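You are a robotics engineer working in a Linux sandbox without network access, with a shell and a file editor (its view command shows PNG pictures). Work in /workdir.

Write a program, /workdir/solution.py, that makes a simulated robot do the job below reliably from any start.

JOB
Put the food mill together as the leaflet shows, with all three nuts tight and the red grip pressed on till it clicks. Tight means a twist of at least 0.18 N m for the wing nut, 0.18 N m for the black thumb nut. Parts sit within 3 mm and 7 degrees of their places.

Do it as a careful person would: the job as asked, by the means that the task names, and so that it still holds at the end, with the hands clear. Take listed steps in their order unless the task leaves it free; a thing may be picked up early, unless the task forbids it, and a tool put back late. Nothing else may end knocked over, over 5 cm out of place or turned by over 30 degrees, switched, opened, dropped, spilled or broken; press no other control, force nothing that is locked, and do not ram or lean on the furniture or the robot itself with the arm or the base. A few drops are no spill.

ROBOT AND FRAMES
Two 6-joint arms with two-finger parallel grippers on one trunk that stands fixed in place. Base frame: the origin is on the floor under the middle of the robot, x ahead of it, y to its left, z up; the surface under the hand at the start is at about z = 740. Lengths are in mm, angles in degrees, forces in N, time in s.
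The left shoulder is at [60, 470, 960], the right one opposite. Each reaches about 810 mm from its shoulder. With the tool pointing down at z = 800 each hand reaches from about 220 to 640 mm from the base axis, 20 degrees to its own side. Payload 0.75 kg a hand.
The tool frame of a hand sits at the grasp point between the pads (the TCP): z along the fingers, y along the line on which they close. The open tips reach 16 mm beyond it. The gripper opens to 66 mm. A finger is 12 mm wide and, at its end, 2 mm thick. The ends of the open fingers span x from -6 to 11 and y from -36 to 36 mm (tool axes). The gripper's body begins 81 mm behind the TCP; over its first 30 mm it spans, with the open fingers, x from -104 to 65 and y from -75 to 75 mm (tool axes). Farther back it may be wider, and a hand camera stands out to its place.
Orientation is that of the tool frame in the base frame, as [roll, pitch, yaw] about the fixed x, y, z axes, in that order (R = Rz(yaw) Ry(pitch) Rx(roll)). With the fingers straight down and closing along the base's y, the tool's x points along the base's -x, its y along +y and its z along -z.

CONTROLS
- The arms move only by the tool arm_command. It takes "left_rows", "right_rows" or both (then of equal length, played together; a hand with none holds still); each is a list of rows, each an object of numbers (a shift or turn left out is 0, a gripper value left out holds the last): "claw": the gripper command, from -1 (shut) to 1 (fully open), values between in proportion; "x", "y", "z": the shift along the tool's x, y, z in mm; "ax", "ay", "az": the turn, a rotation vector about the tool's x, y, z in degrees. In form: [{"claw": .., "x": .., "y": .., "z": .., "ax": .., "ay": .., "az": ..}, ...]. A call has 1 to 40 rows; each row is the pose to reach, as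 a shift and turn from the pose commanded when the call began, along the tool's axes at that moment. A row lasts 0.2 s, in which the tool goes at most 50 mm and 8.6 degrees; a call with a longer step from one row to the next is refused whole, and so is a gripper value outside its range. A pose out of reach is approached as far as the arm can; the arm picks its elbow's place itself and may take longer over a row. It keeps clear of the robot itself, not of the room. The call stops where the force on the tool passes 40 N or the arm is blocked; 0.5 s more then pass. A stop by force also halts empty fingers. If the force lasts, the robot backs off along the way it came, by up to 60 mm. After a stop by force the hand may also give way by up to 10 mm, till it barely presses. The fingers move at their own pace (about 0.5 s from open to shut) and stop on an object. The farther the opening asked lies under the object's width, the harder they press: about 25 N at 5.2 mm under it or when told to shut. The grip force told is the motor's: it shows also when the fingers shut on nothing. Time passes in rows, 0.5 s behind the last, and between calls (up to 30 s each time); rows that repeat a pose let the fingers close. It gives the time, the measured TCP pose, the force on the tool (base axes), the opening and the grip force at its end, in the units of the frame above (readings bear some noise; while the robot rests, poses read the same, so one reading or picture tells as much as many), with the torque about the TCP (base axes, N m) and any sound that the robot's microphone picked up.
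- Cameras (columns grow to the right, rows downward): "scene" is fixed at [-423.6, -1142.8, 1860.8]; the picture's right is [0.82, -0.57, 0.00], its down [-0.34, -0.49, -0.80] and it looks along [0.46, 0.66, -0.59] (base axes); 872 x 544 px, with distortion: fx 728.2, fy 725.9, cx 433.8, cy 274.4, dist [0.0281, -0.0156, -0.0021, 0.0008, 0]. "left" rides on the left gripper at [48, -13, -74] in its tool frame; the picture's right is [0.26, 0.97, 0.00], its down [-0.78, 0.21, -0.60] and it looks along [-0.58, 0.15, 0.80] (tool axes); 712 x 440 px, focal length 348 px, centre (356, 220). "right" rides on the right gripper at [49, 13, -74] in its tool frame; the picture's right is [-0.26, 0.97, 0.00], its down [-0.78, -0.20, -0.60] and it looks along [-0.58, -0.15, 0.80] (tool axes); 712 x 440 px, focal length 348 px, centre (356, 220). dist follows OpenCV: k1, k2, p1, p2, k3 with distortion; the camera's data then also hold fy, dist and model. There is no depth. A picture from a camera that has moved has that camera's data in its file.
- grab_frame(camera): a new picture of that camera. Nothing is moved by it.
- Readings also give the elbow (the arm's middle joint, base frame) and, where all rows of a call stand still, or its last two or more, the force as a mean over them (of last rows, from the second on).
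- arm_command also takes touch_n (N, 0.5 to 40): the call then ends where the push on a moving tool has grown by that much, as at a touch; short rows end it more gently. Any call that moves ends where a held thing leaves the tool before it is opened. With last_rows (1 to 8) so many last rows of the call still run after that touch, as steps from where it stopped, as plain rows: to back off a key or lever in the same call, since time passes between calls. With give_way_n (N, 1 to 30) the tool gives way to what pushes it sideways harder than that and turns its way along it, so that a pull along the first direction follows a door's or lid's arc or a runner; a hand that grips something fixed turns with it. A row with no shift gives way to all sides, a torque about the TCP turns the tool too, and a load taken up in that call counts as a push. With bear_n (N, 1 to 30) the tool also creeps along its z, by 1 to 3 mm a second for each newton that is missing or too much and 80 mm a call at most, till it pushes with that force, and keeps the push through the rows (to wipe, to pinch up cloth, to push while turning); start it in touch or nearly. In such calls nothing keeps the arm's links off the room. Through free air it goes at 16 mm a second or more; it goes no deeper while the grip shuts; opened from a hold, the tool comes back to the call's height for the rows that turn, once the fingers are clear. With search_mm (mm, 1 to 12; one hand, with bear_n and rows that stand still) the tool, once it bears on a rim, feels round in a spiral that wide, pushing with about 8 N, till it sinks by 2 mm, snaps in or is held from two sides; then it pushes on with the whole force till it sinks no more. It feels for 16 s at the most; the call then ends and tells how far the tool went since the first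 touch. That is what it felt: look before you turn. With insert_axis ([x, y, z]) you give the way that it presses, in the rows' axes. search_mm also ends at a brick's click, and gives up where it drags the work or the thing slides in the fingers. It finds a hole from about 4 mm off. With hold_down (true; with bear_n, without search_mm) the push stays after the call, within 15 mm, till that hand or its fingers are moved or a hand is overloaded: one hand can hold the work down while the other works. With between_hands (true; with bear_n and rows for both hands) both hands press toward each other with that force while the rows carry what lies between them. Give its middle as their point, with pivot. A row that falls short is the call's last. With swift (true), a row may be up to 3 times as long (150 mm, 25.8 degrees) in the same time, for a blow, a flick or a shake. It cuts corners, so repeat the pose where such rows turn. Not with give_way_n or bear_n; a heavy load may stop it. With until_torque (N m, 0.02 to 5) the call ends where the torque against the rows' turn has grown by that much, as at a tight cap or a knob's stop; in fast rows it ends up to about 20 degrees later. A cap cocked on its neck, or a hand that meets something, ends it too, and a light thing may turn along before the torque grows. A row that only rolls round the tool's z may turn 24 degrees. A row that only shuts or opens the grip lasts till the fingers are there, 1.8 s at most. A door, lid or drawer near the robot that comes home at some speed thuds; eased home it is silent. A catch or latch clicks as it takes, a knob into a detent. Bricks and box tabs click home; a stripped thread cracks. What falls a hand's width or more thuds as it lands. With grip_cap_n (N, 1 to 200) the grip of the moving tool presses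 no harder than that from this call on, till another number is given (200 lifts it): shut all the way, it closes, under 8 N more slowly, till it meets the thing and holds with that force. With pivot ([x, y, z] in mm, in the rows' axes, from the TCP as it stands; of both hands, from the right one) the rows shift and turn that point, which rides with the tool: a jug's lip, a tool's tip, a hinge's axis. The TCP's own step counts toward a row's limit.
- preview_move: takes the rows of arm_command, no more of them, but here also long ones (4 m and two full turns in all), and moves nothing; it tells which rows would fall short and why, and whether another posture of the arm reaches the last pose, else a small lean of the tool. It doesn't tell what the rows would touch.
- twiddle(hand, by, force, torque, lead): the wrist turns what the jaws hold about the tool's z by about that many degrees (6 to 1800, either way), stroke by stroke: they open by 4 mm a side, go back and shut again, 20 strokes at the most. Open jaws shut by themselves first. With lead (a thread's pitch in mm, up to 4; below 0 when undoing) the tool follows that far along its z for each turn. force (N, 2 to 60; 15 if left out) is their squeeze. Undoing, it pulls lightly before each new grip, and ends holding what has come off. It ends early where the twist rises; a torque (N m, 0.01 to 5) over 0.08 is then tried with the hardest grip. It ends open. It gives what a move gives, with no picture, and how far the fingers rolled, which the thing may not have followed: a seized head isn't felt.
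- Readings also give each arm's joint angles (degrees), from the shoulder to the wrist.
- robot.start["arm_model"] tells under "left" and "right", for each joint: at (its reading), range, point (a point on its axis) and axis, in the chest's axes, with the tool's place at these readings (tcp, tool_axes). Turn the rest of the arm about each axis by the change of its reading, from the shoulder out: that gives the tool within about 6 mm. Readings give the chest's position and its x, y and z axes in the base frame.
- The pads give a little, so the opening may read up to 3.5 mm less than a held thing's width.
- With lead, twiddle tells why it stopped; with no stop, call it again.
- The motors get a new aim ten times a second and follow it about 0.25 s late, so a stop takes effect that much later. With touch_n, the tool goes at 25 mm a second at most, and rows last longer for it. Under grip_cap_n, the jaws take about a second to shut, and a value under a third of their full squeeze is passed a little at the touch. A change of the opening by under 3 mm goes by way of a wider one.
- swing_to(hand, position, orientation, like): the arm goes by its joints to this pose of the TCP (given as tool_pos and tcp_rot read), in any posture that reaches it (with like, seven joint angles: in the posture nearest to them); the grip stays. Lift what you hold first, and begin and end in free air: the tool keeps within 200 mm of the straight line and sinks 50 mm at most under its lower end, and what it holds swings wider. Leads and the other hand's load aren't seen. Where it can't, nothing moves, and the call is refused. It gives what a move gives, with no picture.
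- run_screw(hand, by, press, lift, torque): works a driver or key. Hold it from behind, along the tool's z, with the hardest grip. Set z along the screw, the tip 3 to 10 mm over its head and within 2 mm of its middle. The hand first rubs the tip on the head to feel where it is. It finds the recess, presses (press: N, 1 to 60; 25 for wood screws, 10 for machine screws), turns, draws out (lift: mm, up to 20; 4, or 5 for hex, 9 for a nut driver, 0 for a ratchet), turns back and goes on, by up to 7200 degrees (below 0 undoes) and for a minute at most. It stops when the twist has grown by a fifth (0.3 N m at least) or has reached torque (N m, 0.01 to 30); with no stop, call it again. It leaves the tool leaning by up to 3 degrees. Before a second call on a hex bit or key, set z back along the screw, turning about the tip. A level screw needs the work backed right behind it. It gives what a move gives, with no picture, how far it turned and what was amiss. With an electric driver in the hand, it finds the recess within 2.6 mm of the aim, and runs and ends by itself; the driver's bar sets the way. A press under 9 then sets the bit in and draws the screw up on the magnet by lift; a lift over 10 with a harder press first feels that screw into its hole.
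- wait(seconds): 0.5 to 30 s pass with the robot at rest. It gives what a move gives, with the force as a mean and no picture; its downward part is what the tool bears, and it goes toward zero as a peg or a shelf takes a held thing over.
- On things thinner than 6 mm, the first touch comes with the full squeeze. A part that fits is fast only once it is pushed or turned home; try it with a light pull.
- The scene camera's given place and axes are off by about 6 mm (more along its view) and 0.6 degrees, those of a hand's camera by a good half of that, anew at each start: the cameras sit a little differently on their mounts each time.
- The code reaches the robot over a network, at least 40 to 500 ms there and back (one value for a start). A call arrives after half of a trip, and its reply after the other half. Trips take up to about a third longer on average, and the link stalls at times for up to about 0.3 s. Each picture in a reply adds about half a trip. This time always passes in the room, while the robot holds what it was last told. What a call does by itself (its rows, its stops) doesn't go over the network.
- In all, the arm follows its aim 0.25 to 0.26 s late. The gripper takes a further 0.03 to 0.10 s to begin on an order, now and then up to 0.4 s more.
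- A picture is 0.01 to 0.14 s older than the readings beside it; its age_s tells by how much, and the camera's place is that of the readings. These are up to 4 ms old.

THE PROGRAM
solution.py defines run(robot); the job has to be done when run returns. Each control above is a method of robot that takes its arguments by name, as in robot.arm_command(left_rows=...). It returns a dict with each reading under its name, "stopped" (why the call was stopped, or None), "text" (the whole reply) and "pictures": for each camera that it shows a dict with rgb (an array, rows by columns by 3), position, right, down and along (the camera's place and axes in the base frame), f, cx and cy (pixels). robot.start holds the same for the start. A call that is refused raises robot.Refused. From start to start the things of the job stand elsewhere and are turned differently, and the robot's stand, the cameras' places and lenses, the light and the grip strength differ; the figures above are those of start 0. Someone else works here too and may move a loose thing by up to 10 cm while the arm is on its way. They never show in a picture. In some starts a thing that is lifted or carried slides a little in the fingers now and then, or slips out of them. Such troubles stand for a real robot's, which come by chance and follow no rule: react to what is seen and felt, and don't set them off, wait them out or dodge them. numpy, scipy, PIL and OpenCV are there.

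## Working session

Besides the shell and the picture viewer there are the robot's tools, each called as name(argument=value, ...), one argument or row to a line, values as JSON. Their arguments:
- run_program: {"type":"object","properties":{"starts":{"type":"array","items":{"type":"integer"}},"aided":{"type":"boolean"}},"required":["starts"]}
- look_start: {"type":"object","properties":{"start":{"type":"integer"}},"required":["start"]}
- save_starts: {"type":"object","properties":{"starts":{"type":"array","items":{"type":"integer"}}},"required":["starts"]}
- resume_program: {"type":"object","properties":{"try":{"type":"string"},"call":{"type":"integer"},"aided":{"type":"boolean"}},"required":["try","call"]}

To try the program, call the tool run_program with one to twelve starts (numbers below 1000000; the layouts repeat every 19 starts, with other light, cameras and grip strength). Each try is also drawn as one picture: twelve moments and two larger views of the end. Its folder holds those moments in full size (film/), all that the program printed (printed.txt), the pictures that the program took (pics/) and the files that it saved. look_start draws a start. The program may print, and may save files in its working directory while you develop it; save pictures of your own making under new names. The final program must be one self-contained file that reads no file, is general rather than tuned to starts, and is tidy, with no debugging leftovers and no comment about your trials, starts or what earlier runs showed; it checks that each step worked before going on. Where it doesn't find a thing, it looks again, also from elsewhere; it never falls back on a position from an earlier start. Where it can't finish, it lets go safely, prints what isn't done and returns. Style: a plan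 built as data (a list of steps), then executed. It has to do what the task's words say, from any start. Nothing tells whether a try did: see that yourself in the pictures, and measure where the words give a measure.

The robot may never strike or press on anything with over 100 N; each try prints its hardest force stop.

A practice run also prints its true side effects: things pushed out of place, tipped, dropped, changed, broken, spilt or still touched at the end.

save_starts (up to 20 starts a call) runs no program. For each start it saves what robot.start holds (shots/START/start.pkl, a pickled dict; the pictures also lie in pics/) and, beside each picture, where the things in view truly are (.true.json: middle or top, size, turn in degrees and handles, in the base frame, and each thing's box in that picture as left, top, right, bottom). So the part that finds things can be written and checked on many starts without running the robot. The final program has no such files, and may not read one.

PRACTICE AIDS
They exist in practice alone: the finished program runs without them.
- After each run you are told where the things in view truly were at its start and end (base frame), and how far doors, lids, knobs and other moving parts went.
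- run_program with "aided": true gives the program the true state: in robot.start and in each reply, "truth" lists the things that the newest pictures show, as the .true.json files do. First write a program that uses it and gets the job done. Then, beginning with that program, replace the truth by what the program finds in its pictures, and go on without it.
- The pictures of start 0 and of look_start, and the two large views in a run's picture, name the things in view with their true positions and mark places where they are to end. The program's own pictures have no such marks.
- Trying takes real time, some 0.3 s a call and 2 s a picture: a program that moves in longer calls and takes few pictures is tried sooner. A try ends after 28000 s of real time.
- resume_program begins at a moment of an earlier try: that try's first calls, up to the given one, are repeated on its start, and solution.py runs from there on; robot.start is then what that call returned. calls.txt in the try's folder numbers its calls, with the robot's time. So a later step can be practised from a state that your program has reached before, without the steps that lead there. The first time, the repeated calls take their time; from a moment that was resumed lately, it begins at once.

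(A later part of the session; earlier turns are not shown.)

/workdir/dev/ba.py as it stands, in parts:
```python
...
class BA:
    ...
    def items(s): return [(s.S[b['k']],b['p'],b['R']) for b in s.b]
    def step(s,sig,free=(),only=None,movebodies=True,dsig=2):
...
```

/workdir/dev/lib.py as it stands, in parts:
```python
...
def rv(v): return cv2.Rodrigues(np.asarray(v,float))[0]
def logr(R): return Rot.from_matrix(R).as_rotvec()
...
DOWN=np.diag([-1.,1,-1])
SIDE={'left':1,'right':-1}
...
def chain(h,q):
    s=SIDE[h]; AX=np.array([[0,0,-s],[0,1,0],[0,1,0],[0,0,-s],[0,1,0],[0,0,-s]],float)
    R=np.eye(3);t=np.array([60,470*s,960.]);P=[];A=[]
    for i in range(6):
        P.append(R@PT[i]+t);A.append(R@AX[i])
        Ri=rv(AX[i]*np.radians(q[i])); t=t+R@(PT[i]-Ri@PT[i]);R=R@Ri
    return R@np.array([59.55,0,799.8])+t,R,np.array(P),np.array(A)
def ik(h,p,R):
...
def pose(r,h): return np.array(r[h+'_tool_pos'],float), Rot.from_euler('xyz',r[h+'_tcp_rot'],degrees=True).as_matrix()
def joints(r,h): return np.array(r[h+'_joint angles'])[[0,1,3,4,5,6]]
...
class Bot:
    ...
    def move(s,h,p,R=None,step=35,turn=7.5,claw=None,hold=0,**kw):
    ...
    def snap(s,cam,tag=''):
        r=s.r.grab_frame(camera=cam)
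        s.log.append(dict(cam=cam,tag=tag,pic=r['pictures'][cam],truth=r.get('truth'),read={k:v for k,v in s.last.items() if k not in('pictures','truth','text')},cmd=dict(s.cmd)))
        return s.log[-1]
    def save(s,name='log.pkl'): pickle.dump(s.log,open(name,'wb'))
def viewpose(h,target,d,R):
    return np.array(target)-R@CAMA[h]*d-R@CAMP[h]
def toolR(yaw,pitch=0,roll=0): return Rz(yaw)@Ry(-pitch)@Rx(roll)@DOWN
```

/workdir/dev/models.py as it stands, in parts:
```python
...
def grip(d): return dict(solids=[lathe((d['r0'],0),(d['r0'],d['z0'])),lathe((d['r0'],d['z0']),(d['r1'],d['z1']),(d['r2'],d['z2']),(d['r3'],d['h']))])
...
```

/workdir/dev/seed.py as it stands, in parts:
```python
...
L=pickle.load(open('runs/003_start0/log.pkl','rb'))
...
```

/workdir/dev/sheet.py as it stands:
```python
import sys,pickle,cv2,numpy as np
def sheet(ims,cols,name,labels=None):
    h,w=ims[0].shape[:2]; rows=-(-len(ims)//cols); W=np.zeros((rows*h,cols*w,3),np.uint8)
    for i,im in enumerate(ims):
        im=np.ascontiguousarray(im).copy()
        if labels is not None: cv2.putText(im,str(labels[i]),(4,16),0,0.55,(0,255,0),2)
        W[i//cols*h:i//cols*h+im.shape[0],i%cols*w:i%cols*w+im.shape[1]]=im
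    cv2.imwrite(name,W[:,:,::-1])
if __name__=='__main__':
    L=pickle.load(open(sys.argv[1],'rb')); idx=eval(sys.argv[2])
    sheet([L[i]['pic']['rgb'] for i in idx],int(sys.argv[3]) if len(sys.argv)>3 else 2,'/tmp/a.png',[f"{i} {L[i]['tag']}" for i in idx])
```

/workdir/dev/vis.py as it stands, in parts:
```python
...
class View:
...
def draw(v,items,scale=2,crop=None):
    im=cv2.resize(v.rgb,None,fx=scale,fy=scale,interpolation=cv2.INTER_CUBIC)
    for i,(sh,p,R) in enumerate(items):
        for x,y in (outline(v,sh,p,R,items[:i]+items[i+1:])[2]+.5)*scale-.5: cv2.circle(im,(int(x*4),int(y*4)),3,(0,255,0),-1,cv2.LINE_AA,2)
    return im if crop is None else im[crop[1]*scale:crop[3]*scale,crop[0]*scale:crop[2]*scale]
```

View /tmp/a.png

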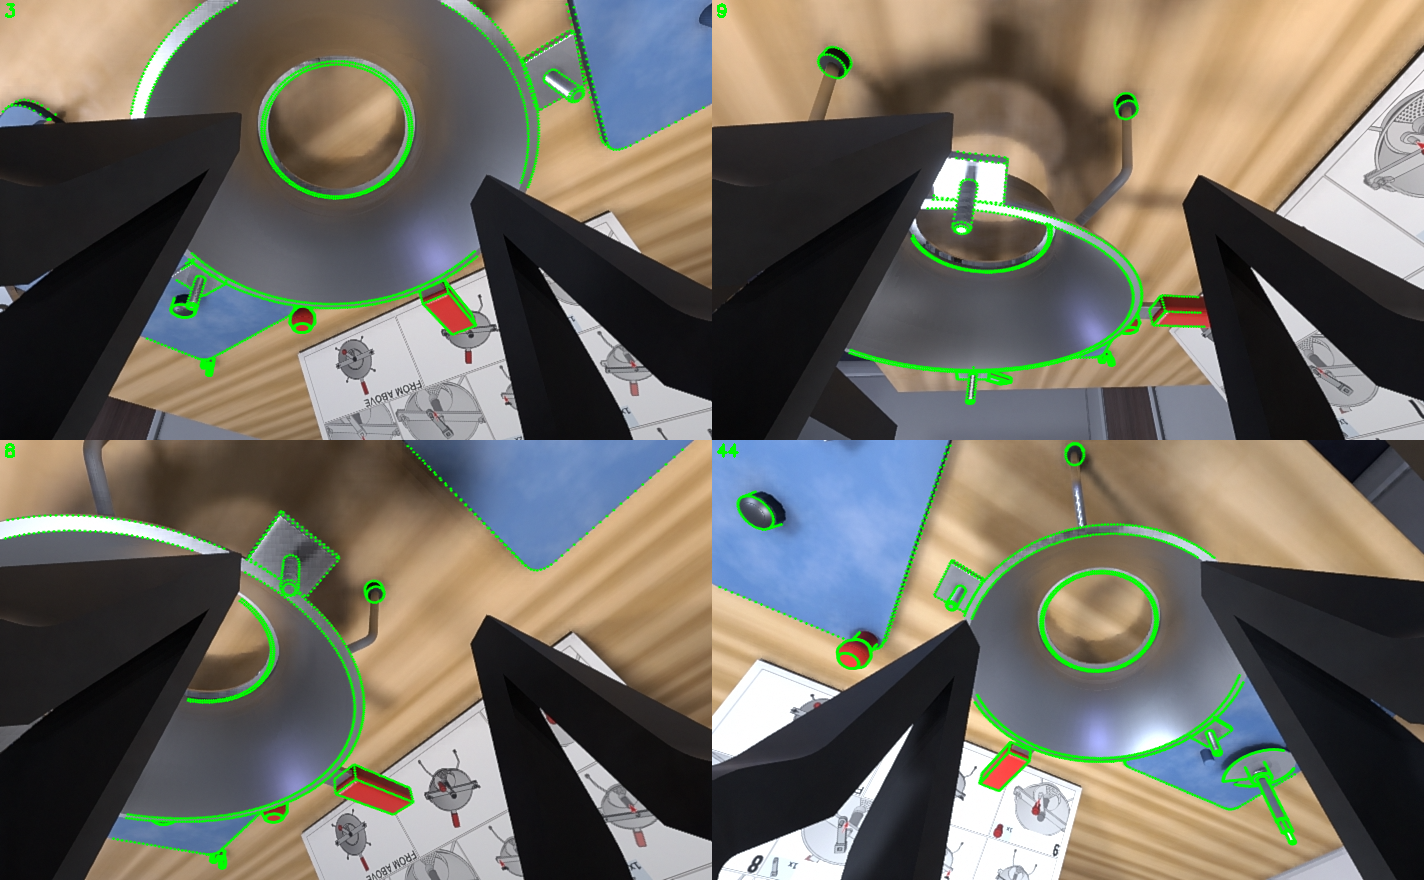

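```bash
cd /workdir; cat > dev/ba3.py <<'EOF'
import sys; sys.path.insert(0,'/workdir/dev')
from ba import *
from sheet import sheet
from seed import cam,L
masks=pickle.load(open('/tmp/masks0.pkl','rb')); X=pickle.load(open('/tmp/seed.pkl','rb'))
P,B,D,use,_,_=pickle.load(open('/tmp/ba2.pkl','rb'))
V=[]
for i in use:
    l=L[i]; v=View(l['pic'],masks[l['cam']]); p,R,_,_=cam(l,X[l['cam']]); v.p=p; v.R=Rot.from_matrix(R).as_matrix(); V.append(v)
D['hopper'].update(bo=51,bi=44.5,bz=47)
ba=BA(V,B,D)
for v,(p,R) in zip(V,P): v.p,v.R=p,R
def quality(i): return np.mean([q for (a,j),(n,q) in ba.stat.items() if a==i for _ in range(n)])
for sig in (4,3,3,2,2,2,1.5,1.5,1.5,1.5,1.2,1.2): ba.step(sig,free=list(D))
for k,d in D.items(): print(k,{n:round(float(x),2) for n,x in d.items()})
C=np.linalg.inv(ba.H)
pickle.dump(([(v.p,v.R) for v in V],B,D,use,[C[6*i:6*i+6,6*i:6*i+6] for i in range(len(V))],[quality(i) for i in range(len(V))]),open('dev/ba3.pkl','wb'))
idx=[3,10,1,11]
sheet([draw(V[i],ba.items(),2,(180,20,520,280)) for i in idx],2,'/tmp/a.png',idx)
EOF
python3 dev/ba3.py; cat > dev/err.py <<'EOF'
import sys; sys.path.insert(0,'/workdir/dev')
from vis import *
from seed import L
from scipy.optimize import least_squares
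P,B,D,use,C,Q=pickle.load(open('dev/ba3.pkl','rb'))
def feats(h,q):
    p0,R0,Pj,A=chain(h,q); m=[(Pj[2]+Pj[1])/2,(Pj[4]+Pj[2])/2,Pj[4]+R0[:,2]*80]; g=np.array([0,0,-9.81e-3])
    tq=lambda j,ms:sum(w*A[j]@np.cross(mm-Pj[j],g) for mm,w in ms)
    return np.array([0,tq(1,[(m[0],.8),(m[1],.8),(m[2],1)]),tq(2,[(m[1],.8),(m[2],1)]),tq(3,[(m[2],1)]),tq(4,[(m[2],1)]),0])
def cam(l,x):
    h=l['cam']; c=l['pic']; Rc=np.array([c['right'],c['down'],c['along']]).T; pc=c['position']
    q=joints(l['read'],h); p0,R0,_,_=chain(h,q)
    p1,R1,_,_=chain(h,q+x[:6]+x[12:18]*feats(h,q)); Dd=R1@R0.T
    p=p1+Dd@(pc-p0)+R1@x[6:9]; R=R1@rv(np.radians(x[9:12]))@R0.T@Rc
    Rb=rv(np.radians(x[21:24])); o=np.array([60,470*SIDE[h],912])
    return Rb@(p-o)+o+x[18:21],Rb@R
for h in SIDE:
  I=[k for k,i in enumerate(use) if L[i]['cam']==h and Q[k]>.52]
  for name,pri in [('off',np.r_[[5]*6,[3]*3,[.4]*3,[1e-4]*6,[1e-4]*6]),('off+comp',np.r_[[5]*6,[3]*3,[.4]*3,[2]*6,[1e-4]*6]),('all',np.r_[[5]*6,[6]*3,[3]*3,[2]*6,[10]*3,[3]*3])]:
    def raw(x):
        o=[]
        for k in I:
            p,R=cam(L[use[k]],x); o.append(np.r_[P[k][0]-p,logr(P[k][1]@R.T)])
        return np.array(o)
    Wt=[np.linalg.cholesky(np.linalg.inv(C[k]+np.diag(np.r_[[.5]*3,np.radians([.15]*3)]**2))).T for k in I]
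    s=least_squares(lambda x:np.r_[np.concatenate([w@r for w,r in zip(Wt,raw(x))]),x/pri],np.zeros(24),loss='soft_l1',x_scale=pri)
    r=raw(s.x); r[:,3:]=np.degrees(r[:,3:]); print(h,name,s.x,'\n   med',np.median(abs(r),axis=0),s.cost)
    if name=='off+comp':
      for k,rr in zip(I,r):
        l=L[use[k]]; q=joints(l['read'],h); p0,R0,Pj,A=chain(h,q); J=np.vstack([np.cross(A,P[k][0]-Pj).T*np.pi/180,A.T])
        print(use[k],q.round(0),rr,'dq',np.linalg.solve(J,rr),'cmd-q',ik(h,*l['cmd'][h])-q, np.sqrt(np.trace(C[k][:3,:3])).round(1))
EOF
python3 dev/err.py
```

```text
board {'r': 13.66}
hopper {'ro': 98.15, 'ri': 93.4, 'rz': 112.74, 'bo': 51.38, 'bi': 44.72, 'bz': 44.61, 'lw': 12.57, 'le': 117.87, 'lz': 112.34, 'lt': 3.21, 'sr': 2.8, 'st': 132.82, 'sy': 106.1, 'h0': 117.11, 'h1': 173.22, 'hw': 10.32, 'hz0': 98.81, 'hz1': 110.03, 'fr': 6.57, 'fh': 8.83, 'fx': 85.2, 'fy': 84.61}
disc {'r': 50.23, 't': 3.64, 'pr': 6.88, 'h': 19.61}
paddle {'r': 46.42, 'a0': -0.59, 'a1': 302.13, 'z0': -0.39, 'z1': 20.75, 'hr': 12.04, 'hh': 22.34, 'sr': 5.81, 'sh': 77.0, 'q': 3.9, 'qh': 90.14, 'qa': 1.23, 'tr': 2.77, 'h': 102.25}
sleeve {'r': 10.8, 'h': 42.35, 'ri': 6.5}
bar {'l': 118.47, 'w': 11.13, 't': 7.52, 'r': 6.47, 're': 3.48, 'e': 106.28}
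crank {'b': 9.9, 'bh': 14.49, 'w': 7.8, 'l': 69.0, 't': 8.58, 'pr': 3.85, 'h': 24.8, 'pl': 67.99, 'q': 4.35}
wing {'r': 6.65, 'rt': 7.03, 'h': 8.25, 'ri': 3.27, 'w': 1.84, 'x0': 7.45, 'z0': 0.55, 'x1': 14.92, 'z1': 7.19, 'x2': 15.97, 'z2': 9.6, 'x3': 15.24, 'z3': 16.26, 'x4': 9.21, 'z4': 16.82, 'x5': 5.11, 'z5': 8.85}
thumb {'r0': 12.89, 'r': 12.11, 'z1': 14.58, 'r2': 8.63, 'h': 16.87}
grip {'r0': 9.47, 'z0': 16.85, 'r1': 13.2, 'z1': 23.66, 'r2': 13.56, 'z2': 31.03, 'r3': 8.87, 'h': 38.48}
left off [ 3.38 -0.94  1.99 -6.27 -4.73  0.05 -3.8  -2.31  3.71 -0.    0.18  0.05  0.    0.   -0.    0.   -0.   -0.   -0.   -0.    0.    0.   -0.   -0.  ] 
   med [0.88 1.82 0.55 0.15 0.14 0.08] 201.7896042625893
left off+comp [ 3.46 -2.36  2.95 -6.27 -4.36  0.09 -3.85 -1.84  6.03  0.01  0.23  0.04  0.    0.17 -0.31  0.82  0.27 -0.   -0.   -0.   -0.    0.   -0.   -0.  ] 
   med [0.81 1.6  0.28 0.16 0.13 0.05] 175.41392488138132
0 [ 49.  36.  48.   2. 115.   5.] [-0.19 -0.88  0.27 -0.33  0.1  -0.01] dq [ 0.01  0.06 -0.18  0.31 -0.07  0.03] cmd-q [ 0.07  0.17  0.21 -0.19 -0.15  0.1 ] 0.4
1 [ 43.  20.  78.  -7.  90. -46.] [-0.3  -2.15 -0.03  0.16  0.11  0.07] dq [ 0.23  0.35 -0.49 -0.    0.37  0.25] cmd-q [-0.07 -1.07  0.49 -0.26 -0.21 -0.32] 0.4
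2 [ 35.  25.  78.   0.  76. -85.] [-0.13 -0.34  0.1   0.05 -0.13 -0.08] dq [ 0.07 -0.03  0.03 -0.11 -0.08  0.02] cmd-q [-0.15  0.29  0.6  -0.   -0.19 -0.15] 0.3
3 [49. 16. 94.  0. 70.  4.] [ 0.73 -4.2  -0.63  0.2  -0.17  0.04] dq [ 0.38  0.7  -0.93 -0.28  0.28  0.52] cmd-q [ 0.11 -0.32  0.13 -0.2   0.09  0.51] 0.3
5 [57. 37. 58. -0. 85. 87.] [ 0.8  -1.53 -0.47  0.06 -0.3  -0.02] dq [ 0.09  0.38 -0.62 -0.29  0.13  0.1 ] cmd-q [ 0.19  0.36 -0.34  0.1   0.19  0.29] 0.3
7 [40. 18. 95.  0. 66. 39.] [-0.11 -1.11 -0.4   0.16 -0.16  0.01] dq [ 0.2   0.12 -0.14 -0.25  0.    0.3 ] cmd-q [ 0.1   0.91  0.24 -0.3  -0.15  0.8 ] 0.3
8 [ 35.  16.  99.   0.  65. -25.] [-0.18 -1.28 -0.13  0.15 -0.15  0.07] dq [ 0.22  0.09 -0.12 -0.23 -0.01  0.39] cmd-q [-0.12  0.44  0.45 -0.3  -0.39 -0.12] 0.3
9 [ 26.  15. 105.  17.  54. -74.] [ 0.13 -0.63 -0.13 -0.18 -0.49 -0.1 ] dq [ 0.09 -0.14  0.22  0.07 -0.58 -0.2 ] cmd-q [-0.06  0.46  0.49 -0.51 -0.25  0.18] 0.3
10 [ 43.  30.  78. -18.  89. -44.] [ 0.15 -1.01  0.25  0.19  0.29  0.26] dq [ 0.03  0.32 -0.53  0.15  0.6   0.08] cmd-q [ 0.07  0.54  0.2  -0.25  0.18  0.16] 0.3
11 [47. 36. 70.  0. 82.  2.] [ 1.43 -0.99 -0.06 -0.19 -0.11 -0.  ] dq [-0.05  0.24 -0.46  0.04  0.   -0.07] cmd-q [-0.01  0.24  0.83 -0.02 -0.38  0.  ] 0.3
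12 [ 33.  18. 122.   2.  65.   2.] [ 0.7  -4.15 -0.85 -0.58  0.23  0.2 ] dq [ 0.27  0.47 -0.56  0.83 -0.03 -0.17] cmd-q [ 0.26  0.44  0.46 -0.3   0.07  0.39] 0.4
13 [ 30.   2. 144.   1.  33. -30.] [ 0.82 -6.29 -0.06  0.21  0.06 -0.03] dq [ 1.31  0.64 -0.85 -0.33  0.35  1.55] cmd-q [ 0.05  0.72  0.53 -0.7  -0.15  0.45] 0.4
14 [ 26.   7. 140.   1.  32. -85.] [ 0.6  -5.57 -0.15  0.29 -0.09 -0.03] dq [ 1.19  0.47 -0.62 -0.61  0.19  1.67] cmd-q [ 0.    0.82  0.45 -0.7  -0.17  0.5 ] 0.4
15 [ 10.  16. 102. -11.  71. -45.] [-3.46  3.42  0.34 -0.05  0.21  0.13] dq [-0.43 -0.6   0.87  0.03 -0.14 -0.3 ] cmd-q [ 0.18  0.55  0.12 -0.87  0.13  0.59] 0.4
16 [ 12.   8. 116.   1.  55.  11.] [-2.66  2.14  0.23  0.11 -0.01  0.12] dq [-0.23 -0.52  0.67 -0.13 -0.13 -0.04] cmd-q [ 0.44  0.3   0.03 -1.    0.06  1.14] 0.5
17 [ 17.  17. 102.   1.  60.  77.] [-3.24  2.68  0.15  0.1  -0.07 -0.03] dq [-0.19 -0.67  0.98 -0.13 -0.34 -0.16] cmd-q [-0.07  0.46  0.57 -0.8  -0.23  0.43] 0.5
18 [ -1.  14. 107.   1.  58. -91.] [-4.44  4.55  0.28 -0.1  -0.06 -0.02] dq [-0.71 -0.76  1.08  0.13 -0.36 -0.81] cmd-q [-0.06  0.45 -0.07 -0.8   0.11  0.24] 0.4
19 [ 15.   3. 139. -25.  14.  39.] [-0.86  0.9  -0.52  0.78 -0.16  0.13] dq [ 0.29 -0.11  0.21 -3.45  0.33  3.4 ] cmd-q [ 0.23  0.52  0.17 -2.48  0.28  2.08] 0.4
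20 [-10.  10. 131.  43.  34. -96.] [-2.15  4.19  0.35  0.09 -0.74  0.04] dq [-0.88 -0.51  0.66  0.9  -0.26 -1.84] cmd-q [-0.04 -0.11  0.07 -2.04 -0.21  1.8 ] 0.3
21 [  8.  19. 116.   4.  69.   5.] [-2.    1.68 -0.32 -0.63 -0.13  0.13] dq [-0.43 -0.34  0.65  0.48 -0.48 -0.73] cmd-q [ 0.19  0.26  0.61 -0.76 -0.26  0.89] 0.4
22 [  7.   5. 139.   2.  35. -24.] [-0.51  0.37 -0.36  0.06 -0.1   0.03] dq [-0.04 -0.05  0.17 -0.12 -0.21  0.09] cmd-q [ 0.33  0.25  0.21 -1.6   0.14  1.53] 0.4
23 [ 18.  17.  86.  10. 106.  18.] [-3.52  1.97  0.72 -0.78  0.05  0.03] dq [-0.28 -0.84  1.18  0.54 -0.46 -0.52] cmd-q [-0.06  0.48 -0.47 -0.49  0.05  0.58] 0.6
24 [ 11. -10. 121.  -7.  76. -47.] [-3.99 -0.45  1.01  0.12  0.51  0.17] dq [ 0.22 -0.52  0.43  0.05  0.66  0.3 ] cmd-q [ 0.12 -0.73  0.33 -0.63  0.14  0.18] 0.6
25 [ 28.   5. 103.  11.  75.  75.] [-2.65 -0.7   0.01 -0.14 -0.03 -0.14] dq [ 0.26 -0.35  0.48  0.13 -0.23  0.04] cmd-q [ 0.43  0.53 -0.49 -0.42 -0.34  0.8 ] 0.5
left all [  1.37   0.33   0.09  -6.13  -3.99  -1.    -3.9   -0.22   5.94   0.03   0.2    0.67   0.     0.01  -0.02   0.16   0.04  -0.   -13.34  -6.18   0.43   0.
  -0.34  -0.48] 
   med [0.17 0.15 0.16 0.04 0.03 0.05] 13.742209145439654
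right off [ 0.33  0.12 -0.29 -0.95  0.31 -0.91  1.18 -4.6   1.64 -0.13 -0.05  0.04 -0.    0.   -0.   -0.   -0.    0.    0.    0.    0.    0.    0.    0.  ] 
   med [0.21 0.31 0.27 0.07 0.06 0.03] 26.979482451653514
right off+comp [ 0.33 -0.15  0.15 -0.95  0.38 -0.91  1.13 -4.62  1.93 -0.13 -0.05  0.04  0.    0.03 -0.14 -0.06 -0.19  0.    0.    0.    0.    0.    0.    0.  ] 
   med [0.2  0.18 0.3  0.07 0.05 0.03] 22.846613916436656
26 [ 35.  14. 112.   1.  79.   0.] [ 1.5   1.59  2.91 -0.54  0.53 -0.04] dq [ 0.09  0.32 -0.89 -0.07  1.31  0.2 ] cmd-q [ 0.12  0.69 -0.58 -0.46 -0.12  0.26] 3.0
27 [ 34.  10. 134.   0.  35.  -2.] [ 0.29 -0.18  0.12  0.01  0.03  0.04] dq [-0.06  0.01 -0.04  0.04  0.05 -0.13] cmd-q [-0.2   0.44  0.4  -0.5  -0.14  0.2 ] 0.4
28 [ 39.  15. 124.   1.  40.  89.] [-0.19 -0.3   0.91  0.3  -0.15 -0.01] dq [-0.07 -0.25  0.2   0.22 -0.26 -0.23] cmd-q [ 0.34  0.45  0.21 -0.7   0.15  0.84] 0.7
29 [54. 38. 80. -2. 80. -5.] [-0.03  0.15  0.08  0.05  0.03  0.02] dq [ 0.01  0.   -0.03  0.05  0.01 -0.04] cmd-q [ 0.13  0.59  0.48 -0.23 -0.25  0.4 ] 0.5
30 [ 52.  23. 114.   2.  33. -10.] [-0.11  0.63  0.29 -0.13  0.11 -0.03] dq [ 0.07  0.08 -0.21 -0.04  0.29  0.13] cmd-q [-0.1   0.48  0.57 -0.03 -0.44 -0.08] 0.4
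31 [56. 30. 98. -0. 51. 56.] [-0.11 -0.12  0.    0.04 -0.01  0.06] dq [ 0.   -0.03  0.06  0.01 -0.06 -0.06] cmd-q [ 0.12  0.56  0.44  0.1  -0.6   0.22] 0.3
32 [ 49.  29. 100.   0.  50. -71.] [ 0.18  0.19 -0.07 -0.01  0.12 -0.03] dq [-0.03  0.07 -0.13  0.11  0.14 -0.07] cmd-q [-0.14  0.48  0.58 -0.3  -0.26  0.06] 0.4
33 [ 24.  56.  52.  -8.  84. -34.] [-4.1   5.29 -0.76 -2.33 -1.96 -0.51] dq [ 1.16 -0.67  1.62 -2.54 -1.41  2.74] cmd-q [-0.   -0.29  1.67 -0.65 -1.22  0.61] 2.1
34 [22. 42. 81.  2. 52. -9.] [-0.71  1.03 -1.2  -0.46 -0.62 -0.29] dq [ 0.29 -0.12  0.43 -0.89 -0.74  1.06] cmd-q [-0.09  0.06  0.52 -0.57 -0.22  0.16] 2.3
35 [ 13.  46.  76.  19.  56. -87.] [-0.01  0.11 -0.63  0.04 -0.06  0.  ] dq [ 0.    0.04  0.05  0.07 -0.15 -0.08] cmd-q [-0.08  0.3  -0.05 -0.77 -0.07  0.51] 0.6
36 [ 27.  38.  95. -17.  30.  41.] [-0.08 -0.04  0.05 -0.02 -0.03  0.04] dq [ 0.01 -0.02  0.04 -0.06 -0.03  0.02] cmd-q [-0.03  0.35  0.2  -0.86 -0.13  0.46] 1.8
37 [64. 39. 84.  1. 71.  4.] [-0.36  0.18 -0.05 -0.   -0.08  0.06] dq [ 0.07 -0.01  0.01 -0.07 -0.03  0.05] cmd-q [-0.21  0.36  0.5   0.18 -0.18 -0.35] 0.7
38 [ 67.  29. 103.  -4.  43.  40.] [-0.86  0.18  0.4  -0.05  0.03  0.02] dq [ 0.12 -0.05 -0.    0.01  0.12  0.08] cmd-q [ 0.25  0.62  0.51 -0.08 -0.63  0.16] 0.5
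39 [ 58.  25. 114.  18.  28. -47.] [-0.46 -0.37 -0.56  0.16 -0.11 -0.07] dq [ 0.03 -0.05  0.25  0.16 -0.39 -0.1 ] cmd-q [ 0.03  0.57  0.23 -0.53 -0.05  0.6 ] 0.4
41 [38. 48. 68. -0. 79. -2.] [ 0.01 -0.34  0.38  0.09  0.01 -0.06] dq [-0.05 -0.11  0.11  0.08 -0.06 -0.03] cmd-q [ 0.22 -0.18  0.57 -0.04 -0.59  0.63] 0.4
42 [ 38.  29. 110.   2.  21.  -4.] [-0.16 -0.11 -0.04 -0.02  0.04  0.02] dq [-0.   -0.    0.02  0.04  0.03 -0.05] cmd-q [-0.12  0.31  0.12 -0.21 -0.41  0.59] 0.3
43 [41. 60. 38.  0. 82.  0.] [-0.1   0.75 -0.57 -0.09 -0.21 -0.05] dq [ 0.1   0.1  -0.11 -0.21 -0.09  0.18] cmd-q [ 0.19 -0.3   1.14 -0.1  -1.04  0.49] 1.2
44 [41. 41. 84. -0. 30.  1.] [ 0.13  0.7  -0.63 -0.2  -0.   -0.06] dq [ 0.1   0.2  -0.27 -0.41  0.19  0.43] cmd-q [ 0.19  0.05  0.42 -0.52 -0.76  0.57] 0.9
45 [ 64.  51.  26.  -0. 104.  18.] [ 0.47  0.07  0.31  0.08 -0.   -0.03] dq [-0.05  0.12 -0.31  0.03  0.11 -0.01] cmd-q [-0.38 -0.51  0.06  0.2  -0.25  0.42] 0.4
46 [ 58.  45.  41.  -0.  96. -12.] [ 0.35 -0.15  0.19  0.07  0.05 -0.04] dq [-0.06  0.   -0.05  0.08  0.01 -0.02] cmd-q [ 0.02 -2.01  0.43  0.1  -0.22  0.12] 0.3
47 [69. 43. 50. -6. 80. 39.] [ 0.36  0.03  0.26 -0.    0.04 -0.01] dq [-0.04  0.05 -0.14  0.04  0.1  -0.05] cmd-q [ 0.12 -0.6   0.39 -0.16 -0.34  0.49] 0.3
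48 [46. 26. 75.  8. 98. 26.] [-0.23 -0.31 -0.1   0.04 -0.05  0.02] dq [-0.   -0.1   0.16 -0.01 -0.12 -0.04] cmd-q [ 0.18 -1.78  1.05  0.33 -0.2   0.34] 0.7
49 [ 42.   2. 110.  -2.  73. -18.] [-0.12 -0.17 -0.44 -0.07  0.12 -0.  ] dq [-0.02  0.06  0.05  0.03  0.03 -0.03] cmd-q [ 0.16 -1.4   0.85  0.03 -0.47  0.6 ] 0.6
50 [52. 25. 76. 10. 81. 80.] [-0.2  -0.13 -0.11 -0.09 -0.03  0.01] dq [ 0.03 -0.02  0.04 -0.08  0.03  0.04] cmd-q [ 0.35 -0.05 -0.48  0.22 -0.22  0.48] 0.4
right all [ 0.26 -0.34  0.15 -1.    0.35 -1.29  1.16 -4.24  2.4  -0.1  -0.1   0.47 -0.    0.03 -0.13 -0.12 -0.15 -0.    0.18  0.08  0.7  -0.11  0.2   0.09] 
   med [0.16 0.26 0.24 0.07 0.06 0.02] 20.04898493627898
```

View /tmp/a.png

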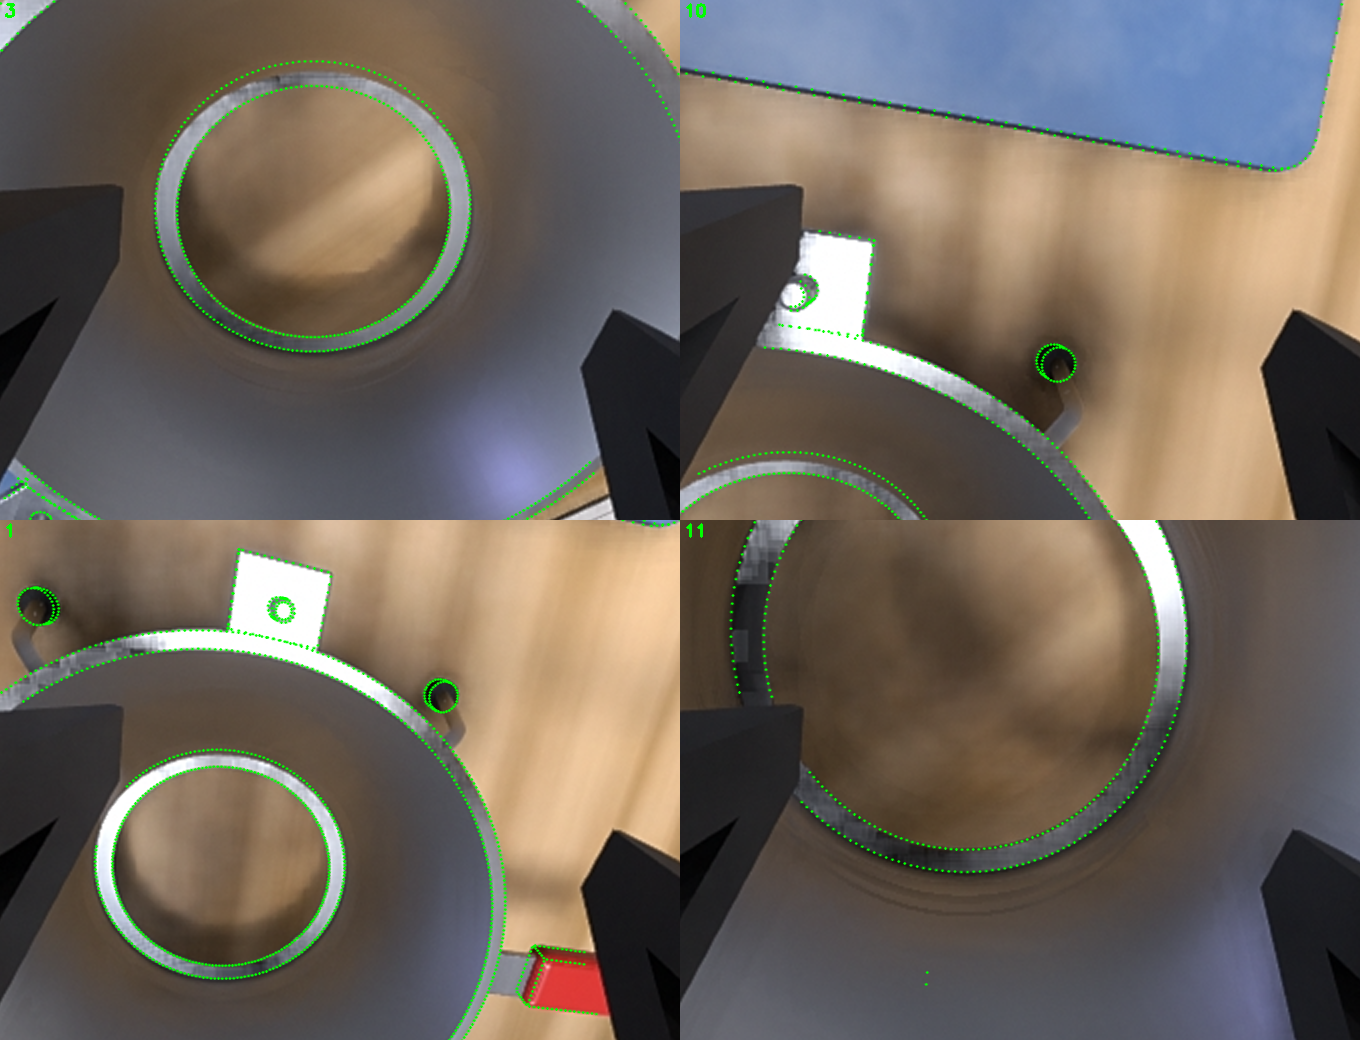

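```bash
cd /workdir
cat > solution.py <<'EOF'
import sys; sys.path.insert(0,'/workdir/dev')
from lib import *
def run(robot):
    b=Bot(robot)
    b.move('right',[300,-380,1050],DOWN)
    for p in ([600,170,900],[590,100,930],[560,60,900]):
        R=toolR(-20,35)
        if ik('left',np.array(p,float),R) is not None:
            b.move('left',[p[0]-60,p[1],1000],R); b.move('left',p,R,hold=2); b.snap('left','leaf'); b.move('left',[p[0]-60,p[1],1000],R)
    b.move('left',[330,230,1000],DOWN)
    for h,p,y in (('left',[470,560,860],0),('right',[420,-480,860],0)):
        b.move(h,[p[0],p[1],1000],toolR(y,-10)); b.move(h,p)
        for c in (1,.5,0,-.5,-1,1):
            b.move(h,p,claw=c,hold=4); b.snap(h,'f%.1f'%b.last[h+'_opening']); print(h,c,b.last[h+'_opening'],b.last[h+'_grip_force'])
        b.move(h,[p[0],p[1],1000])
    tgt=np.array([350,40,960.])
    for yaw in (0,-45,-90,-135):
        b.move('left',tgt,toolR(yaw),hold=2)
        R=toolR(80,45); p=viewpose('right',tgt+[0,0,30],230,R); print(p,ik('right',p,R))
        b.move('right',p,R,hold=2); b.snap('right','side')
    b.move('left',tgt,toolR(-90),claw=-1,hold=4); b.snap('right','side')
    b.move('right',[300,-380,1050],DOWN)
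    # small steps
    h='left'; p0=np.array([380,150,950.]); b.move(h,p0,DOWN,claw=1,hold=2); S=[]
    def go(p,R,hold=0):
        b.move(h,p,R,hold=hold); S.append((b.last['time'],ik(h,p,R),ik(h,*pose(b.last,h)),p,pose(b.last,h)[0],b.last[h+'_force'],b.last[h+'_wrist_torque']))
    for k in range(4): go(p0,DOWN,5)
    q0=ik(h,p0,DOWN)
    for d in [*np.arange(0,2.01,.2),*np.arange(1.8,-2.01,-.2),*np.arange(-1.8,.01,.2)]:
        p,R,_,_=chain(h,q0+d); go(p,R)
    for k in range(3): go(p0,DOWN,10)
    for z in range(0,-41,-2): go(p0+[0,0,z],DOWN)
    pickle.dump(S,open('steps.pkl','wb'))
    b.save()
EOF
```

```text
(no output)
```

run_program(
  starts=[0],
  aided=true,
)

```text
start 0: the program ran to its end; ended at 167 s after 129 calls; force stops 0; side effects: none; picture: runs/004_start0/film.png
truly, at the start (base frame, mm): food mill hopper middle [420.0, 100.0, 806.0], turned -93.0 degrees; sieve disc middle [290.0, 323.0, 758.0], turned 27.0 degrees; mill paddle middle [465.0, 413.0, 800.0], turned 11.0 degrees; spacer sleeve middle [352.0, 427.0, 770.0], turned 28.0 degrees; bridge bar middle [334.0, -300.0, 751.0], turned -55.0 degrees; mill crank middle [332.0, -114.0, 761.0], turned 148.0 degrees; wing nut middle [564.0, -270.0, 749.0], turned 145.0 degrees; wing nut middle [265.0, -67.0, 757.0], turned 90.0 degrees; black thumb nut middle [452.0, -165.0, 757.0], turned 29.0 degrees; red crank grip middle [537.0, -69.0, 768.0], turned 115.0 degrees; blue drying board middle [398.0, -163.0, 744.0], turned -89.0 degrees; blue drying board middle [406.0, 370.0, 753.0], turned -90.0 degrees; mill leaflet middle [732.0, 44.0, 873.0], turned -91.0 degrees
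truly, at the end (base frame, mm): food mill hopper middle [420.0, 100.0, 806.0], turned -93.0 degrees; sieve disc middle [290.0, 323.0, 758.0], turned 27.0 degrees; mill paddle middle [465.0, 413.0, 800.0], turned 11.0 degrees; spacer sleeve middle [352.0, 427.0, 770.0], turned 28.0 degrees; bridge bar middle [334.0, -300.0, 751.0], turned -55.0 degrees; mill crank middle [332.0, -114.0, 761.0], turned 148.0 degrees; wing nut middle [564.0, -270.0, 749.0], turned 145.0 degrees; black thumb nut middle [452.0, -165.0, 757.0], turned 29.0 degrees; red crank grip middle [537.0, -69.0, 768.0], turned 115.0 degrees; blue drying board middle [406.0, 370.0, 753.0], turned -90.0 degrees; blue drying board middle [398.0, -163.0, 744.0], turned -89.0 degrees; mill leaflet middle [732.0, 44.0, 873.0], turned -91.0 degrees
left 1 65.9 0.1
left 0.5 49.8 0.1
left 0 32.9 0.1
left -0.5 16.9 0.0
left -1 0.0 19.1
left 1 65.7 0.0
right 1 65.9 0.1
right 0.5 50.0 0.1
right 0 32.8 0.1
right -0.5 16.0 0.1
right -1 0.1 19.9
right 1 65.6 0.1
[ 304.96  -91.64 1008.1 ] [ 47.34  -2.33 114.41  41.49  35.17 -60.25]
[ 304.96  -91.64 1008.1 ] [ 47.34  -2.33 114.41  41.49  35.17 -60.25]
[ 304.96  -91.64 1008.1 ] [ 47.34  -2.33 114.41  41.49  35.17 -60.25]
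[ 304.96  -91.64 1008.1 ] [ 47.34  -2.33 114.41  41.49  35.17 -60.25]
```

```bash
cd /workdir; python3 -c "
import pickle,numpy as np
np.set_printoptions(precision=2,suppress=True,linewidth=170)
L=pickle.load(open('runs/004_start0/log.pkl','rb'));print([(i,l['tag']) for i,l in enumerate(L)])
S=pickle.load(open('runs/004_start0/steps.pkl','rb'));q0=S[0][1]
for i,(t,qc,q,pc,p,f,m) in enumerate(S):
  if i<30 or i>44: print(t,round((qc-q0)[0],2),'c-q',qc-q,'p-pc',p-pc,f,m)
"; python3 dev/sheet.py runs/004_start0/log.pkl "[0,1,-5,-4,-3,-1]"
```

```text
[(0, 'leaf'), (1, 'leaf'), (2, 'leaf'), (3, 'f65.9'), (4, 'f49.8'), (5, 'f32.9'), (6, 'f16.9'), (7, 'f0.0'), (8, 'f65.7'), (9, 'f65.9'), (10, 'f50.0'), (11, 'f32.8'), (12, 'f16.0'), (13, 'f0.1'), (14, 'f65.6'), (15, 'side'), (16, 'side'), (17, 'side'), (18, 'side'), (19, 'side')]
92.0 0.0 c-q [-0.06 -1.09  0.55  0.01 -0.31  0.45] p-pc [ 0.6 -1.2 -5.8] [9.6, -9.7, 0.5] [0.26, 0.12, -0.04]
94.0 0.0 c-q [-0.06 -1.05  0.52  0.01 -0.31  0.35] p-pc [ 0.5 -1.1 -5.7] [8.2, -8.7, -0.4] [0.2, 0.11, -0.05]
96.0 0.0 c-q [-0.06 -0.92  0.35  0.   -0.14  0.35] p-pc [ 0.4 -1.  -5.5] [7.7, -7.2, 0.3] [0.2, 0.08, -0.04]
97.9 0.0 c-q [-0.11 -0.9   0.4   0.   -0.21  0.29] p-pc [ 0.1 -1.3 -5.1] [7.1, -7.4, -0.9] [0.14, 0.06, -0.08]
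98.9 0.0 c-q [-0.1  -0.89  0.39  0.   -0.22  0.3 ] p-pc [ 0.1 -1.2 -5. ] [7.5, -7.1, -0.6] [0.13, 0.07, -0.01]
99.8 0.2 c-q [ 0.12 -0.71  0.26  0.05  0.06  0.26] p-pc [ 1.69 -0.1  -4.31] [8.8, -8.3, 0.5] [0.21, 0.1, -0.06]
100.8 0.4 c-q [ 0.21 -0.48  0.27 -0.04  0.28  0.52] p-pc [ 2.58 -0.43 -2.45] [7.6, -6.6, 0.5] [-0.03, -0.13, -0.04]
101.7 0.6 c-q [ 0.26 -0.17  0.18 -0.14  0.24  0.15] p-pc [ 2.29 -0.08 -0.42] [4.5, -3.2, 0.7] [-0.12, -0.23, -0.05]
102.8 0.8 c-q [0.11 0.05 0.08 0.04 0.29 0.1 ] p-pc [ 1.71 -0.36  0.79] [1.2, -2.2, 0.1] [-0.19, -0.13, -0.02]
103.9 1.0 c-q [0.22 0.21 0.21 0.02 0.4  0.28] p-pc [ 3.03 -0.56  2.58] [3.1, -3.3, 1.9] [0.04, -0.07, -0.06]
104.9 1.2 c-q [0.14 0.45 0.33 0.2  0.22 0.21] p-pc [ 3.07 -0.59  5.04] [1.3, -1.0, 2.0] [-0.1, -0.13, -0.01]
105.8 1.4 c-q [ 0.31  0.35  0.52 -0.13 -0.04  0.41] p-pc [ 3.21 -0.54  5.28] [-0.8, 0.9, 2.8] [-0.08, -0.24, -0.04]
106.8 1.6 c-q [0.06 0.58 0.02 0.1  0.21 0.2 ] p-pc [ 1.36 -0.22  4.49] [2.0, -2.2, 3.1] [0.19, 0.07, -0.03]
107.7 1.8 c-q [ 0.29  0.81 -0.14 -0.14  0.47  0.54] p-pc [2.22 0.17 5.38] [1.4, 0.1, 2.8] [-0.06, -0.16, -0.04]
108.7 2.0 c-q [0.14 0.64 0.02 0.07 0.16 0.42] p-pc [1.68 0.15 4.94] [-0.9, 3.2, 1.8] [-0.09, -0.25, -0.03]
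109.6 1.8 c-q [-0.07  0.3  -0.12 -0.17 -0.37 -0.06] p-pc [-1.98  0.47  1.88] [-4.2, 5.0, 0.2] [0.04, 0.14, 0.01]
110.6 1.6 c-q [-0.21  0.14 -0.39 -0.13 -0.06 -0.28] p-pc [-2.94  0.08 -0.71] [-3.7, 3.9, -1.1] [0.04, 0.18, 0.06]
111.6 1.4 c-q [-0.01 -0.16 -0.29 -0.3  -0.31 -0.19] p-pc [-2.59  1.16 -2.52] [-4.5, 4.1, -2.1] [0.17, 0.07, 0.02]
112.5 1.2 c-q [-0.19 -0.33 -0.25 -0.16 -0.24 -0.08] p-pc [-3.03  0.21 -3.66] [-2.9, 2.2, -3.6] [0.02, 0.09, 0.05]
113.5 1.0 c-q [-0.05 -0.57 -0.24 -0.33 -0.19 -0.06] p-pc [-2.57  0.44 -5.52] [-3.2, 2.6, -3.3] [0.02, 0.05, -0.01]
114.4 0.8 c-q [-0.17 -0.76 -0.2  -0.29 -0.3  -0.15] p-pc [-3.29  0.04 -6.81] [0.1, -2.1, -3.4] [0.13, 0.17, 0.03]
115.4 0.6 c-q [ 0.   -0.98 -0.31 -0.47 -0.15  0.01] p-pc [-2.81  0.62 -9.12] [1.8, -2.5, -4.5] [0.01, 0.07, 0.03]
116.5 0.4 c-q [-0.09 -1.04 -0.1  -0.36 -0.21 -0.07] p-pc [-2.42 -0.23 -8.55] [4.4, -5.6, -2.1] [0.14, 0.19, 0.02]
117.4 0.2 c-q [-0.17 -0.92 -0.22 -0.18 -0.16 -0.26] p-pc [-2.71 -0.   -8.31] [2.8, -3.3, -4.7] [0.01, 0.15, 0.01]
118.4 0.0 c-q [-0.01 -1.08 -0.39 -0.37 -0.3  -0.21] p-pc [ -3.2   1.3 -10.4] [2.5, -1.9, -3.5] [0.18, 0.17, 0.05]
119.3 -0.2 c-q [-0.22 -1.06 -0.42 -0.13 -0.18 -0.14] p-pc [ -3.58   0.48 -10.51] [1.0, -1.7, -3.8] [0.02, 0.15, 0.07]
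120.3 -0.4 c-q [ 0.01 -1.05 -0.47 -0.4  -0.39 -0.09] p-pc [ -3.54   1.72 -10.74] [1.3, -1.6, -4.6] [0.15, 0.13, 0.0]
121.2 -0.6 c-q [-0.18 -1.12 -0.45 -0.24 -0.31 -0.26] p-pc [ -3.89   0.75 -11.2 ] [0.7, -0.6, -4.2] [0.07, 0.21, 0.04]
122.2 -0.8 c-q [-0.02 -0.96 -0.6  -0.37  0.01 -0.22] p-pc [ -3.03   0.95 -10.79] [-0.1, -1.7, -4.7] [-0.01, 0.14, 0.02]
123.2 -1.0 c-q [-0.08 -0.64 -0.72 -0.23 -0.    0.05] p-pc [-3.36  1.32 -8.89] [4.2, -5.0, -2.8] [0.05, 0.21, 0.02]
140.8 0.0 c-q [ 0.09  0.68 -0.02 -0.01  0.33  0.3 ] p-pc [ 1.3 -0.3  5.3] [-0.4, -0.4, 2.4] [0.03, -0.02, -0.06]
143.7 0.0 c-q [ 0.08  0.72 -0.22 -0.01  0.49  0.29] p-pc [ 1.  -0.1  4.6] [-0.5, 1.4, 1.8] [0.04, 0.0, -0.01]
146.7 0.0 c-q [ 0.08  0.59 -0.16 -0.    0.41  0.29] p-pc [ 1.  -0.1  3.9] [-0.1, 0.9, 1.5] [0.01, 0.01, -0.01]
147.6 0.0 c-q [ 0.07  0.6  -0.2  -0.    0.45  0.28] p-pc [ 0.9 -0.1  3.7] [0.3, -0.8, 2.4] [0.07, 0.06, -0.04]
148.6 0.0 c-q [ 0.07  0.66  0.06 -0.    0.13  0.28] p-pc [ 1.  -0.2  5.5] [1.7, -2.9, 3.2] [0.19, 0.15, -0.06]
149.5 0.0 c-q [ 0.08  0.85 -0.11 -0.01  0.25  0.29] p-pc [0.8 0.1 6.2] [1.0, -1.2, 4.6] [0.18, 0.13, -0.01]
150.5 0.0 c-q [ 0.07  0.79 -0.03 -0.    0.23  0.28] p-pc [ 1.  -0.2  6.1] [1.0, -1.2, 3.8] [0.19, 0.14, -0.01]
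151.4 0.0 c-q [ 0.08  0.74 -0.01 -0.01  0.26  0.29] p-pc [ 1.2 -0.3  5.8] [1.4, -2.1, 3.4] [0.13, 0.17, 0.01]
152.3 0.0 c-q [ 0.06  0.77  0.11 -0.    0.1   0.26] p-pc [ 1.1 -0.5  6.7] [0.4, -1.6, 4.7] [0.18, 0.16, -0.02]
153.3 0.0 c-q [ 0.08  0.76  0.01 -0.01  0.22  0.29] p-pc [ 1.2 -0.3  6.1] [0.4, -0.3, 4.0] [0.18, 0.16, 0.01]
154.3 0.0 c-q [ 0.05  0.8   0.08 -0.    0.12  0.25] p-pc [ 1.  -0.5  6.7] [0.9, -0.9, 3.8] [0.17, 0.17, 0.0]
155.2 0.0 c-q [ 0.09  0.79 -0.05 -0.08  0.18  0.31] p-pc [ 0.8 -0.2  6. ] [0.9, -0.9, 4.5] [0.21, 0.11, 0.0]
156.2 0.0 c-q [ 0.03  0.62  0.19 -0.    0.03  0.23] p-pc [ 1.1 -0.8  5.9] [1.1, -0.8, 3.9] [0.17, 0.14, 0.02]
157.1 0.0 c-q [ 0.1   0.57  0.39 -0.08 -0.04  0.32] p-pc [ 1.8 -1.1  6.5] [0.8, -0.7, 3.6] [0.18, 0.15, -0.01]
158.1 0.0 c-q [ 0.09  0.64  0.07 -0.08  0.21  0.31] p-pc [ 1.3 -0.7  5.4] [1.3, -1.3, 3.9] [0.17, 0.16, -0.01]
159.0 0.0 c-q [ 0.06  0.7   0.1  -0.    0.2   0.26] p-pc [ 1.4 -0.8  6. ] [1.1, -1.0, 4.3] [0.15, 0.17, -0.02]
160.0 0.0 c-q [ 0.06  0.78  0.06 -0.    0.15  0.26] p-pc [ 1.2 -0.6  6.5] [1.4, -1.5, 4.7] [0.14, 0.2, 0.0]
160.9 0.0 c-q [ 0.02  0.74  0.06 -0.    0.18  0.23] p-pc [ 1.1 -0.9  6.2] [1.8, -1.0, 3.9] [0.18, 0.13, -0.01]
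161.9 0.0 c-q [ 0.06  0.76  0.16 -0.    0.07  0.26] p-pc [ 1.4 -0.8  6.8] [1.3, -0.6, 3.9] [0.19, 0.16, -0.01]
162.8 0.0 c-q [ 0.01  0.71  0.1  -0.    0.18  0.22] p-pc [ 1.2 -1.1  6.1] [1.5, -0.7, 4.0] [0.17, 0.15, -0.01]
163.8 0.0 c-q [ 0.03  0.69  0.21 -0.    0.09  0.23] p-pc [ 1.5 -1.2  6.5] [1.2, -1.3, 4.4] [0.16, 0.16, -0.01]
164.8 0.0 c-q [ 0.01  0.63  0.27 -0.    0.1   0.22] p-pc [ 1.6 -1.5  6.3] [0.5, -2.1, 4.5] [0.18, 0.17, -0.04]
165.7 0.0 c-q [ 0.    0.61  0.18 -0.    0.2   0.21] p-pc [ 1.5 -1.5  5.7] [2.2, -1.5, 4.3] [0.17, 0.18, -0.02]
166.7 0.0 c-q [ 0.01  0.65  0.19 -0.    0.15  0.22] p-pc [ 1.5 -1.4  6.1] [1.8, 0.1, 2.5] [0.17, 0.16, -0.02]
```

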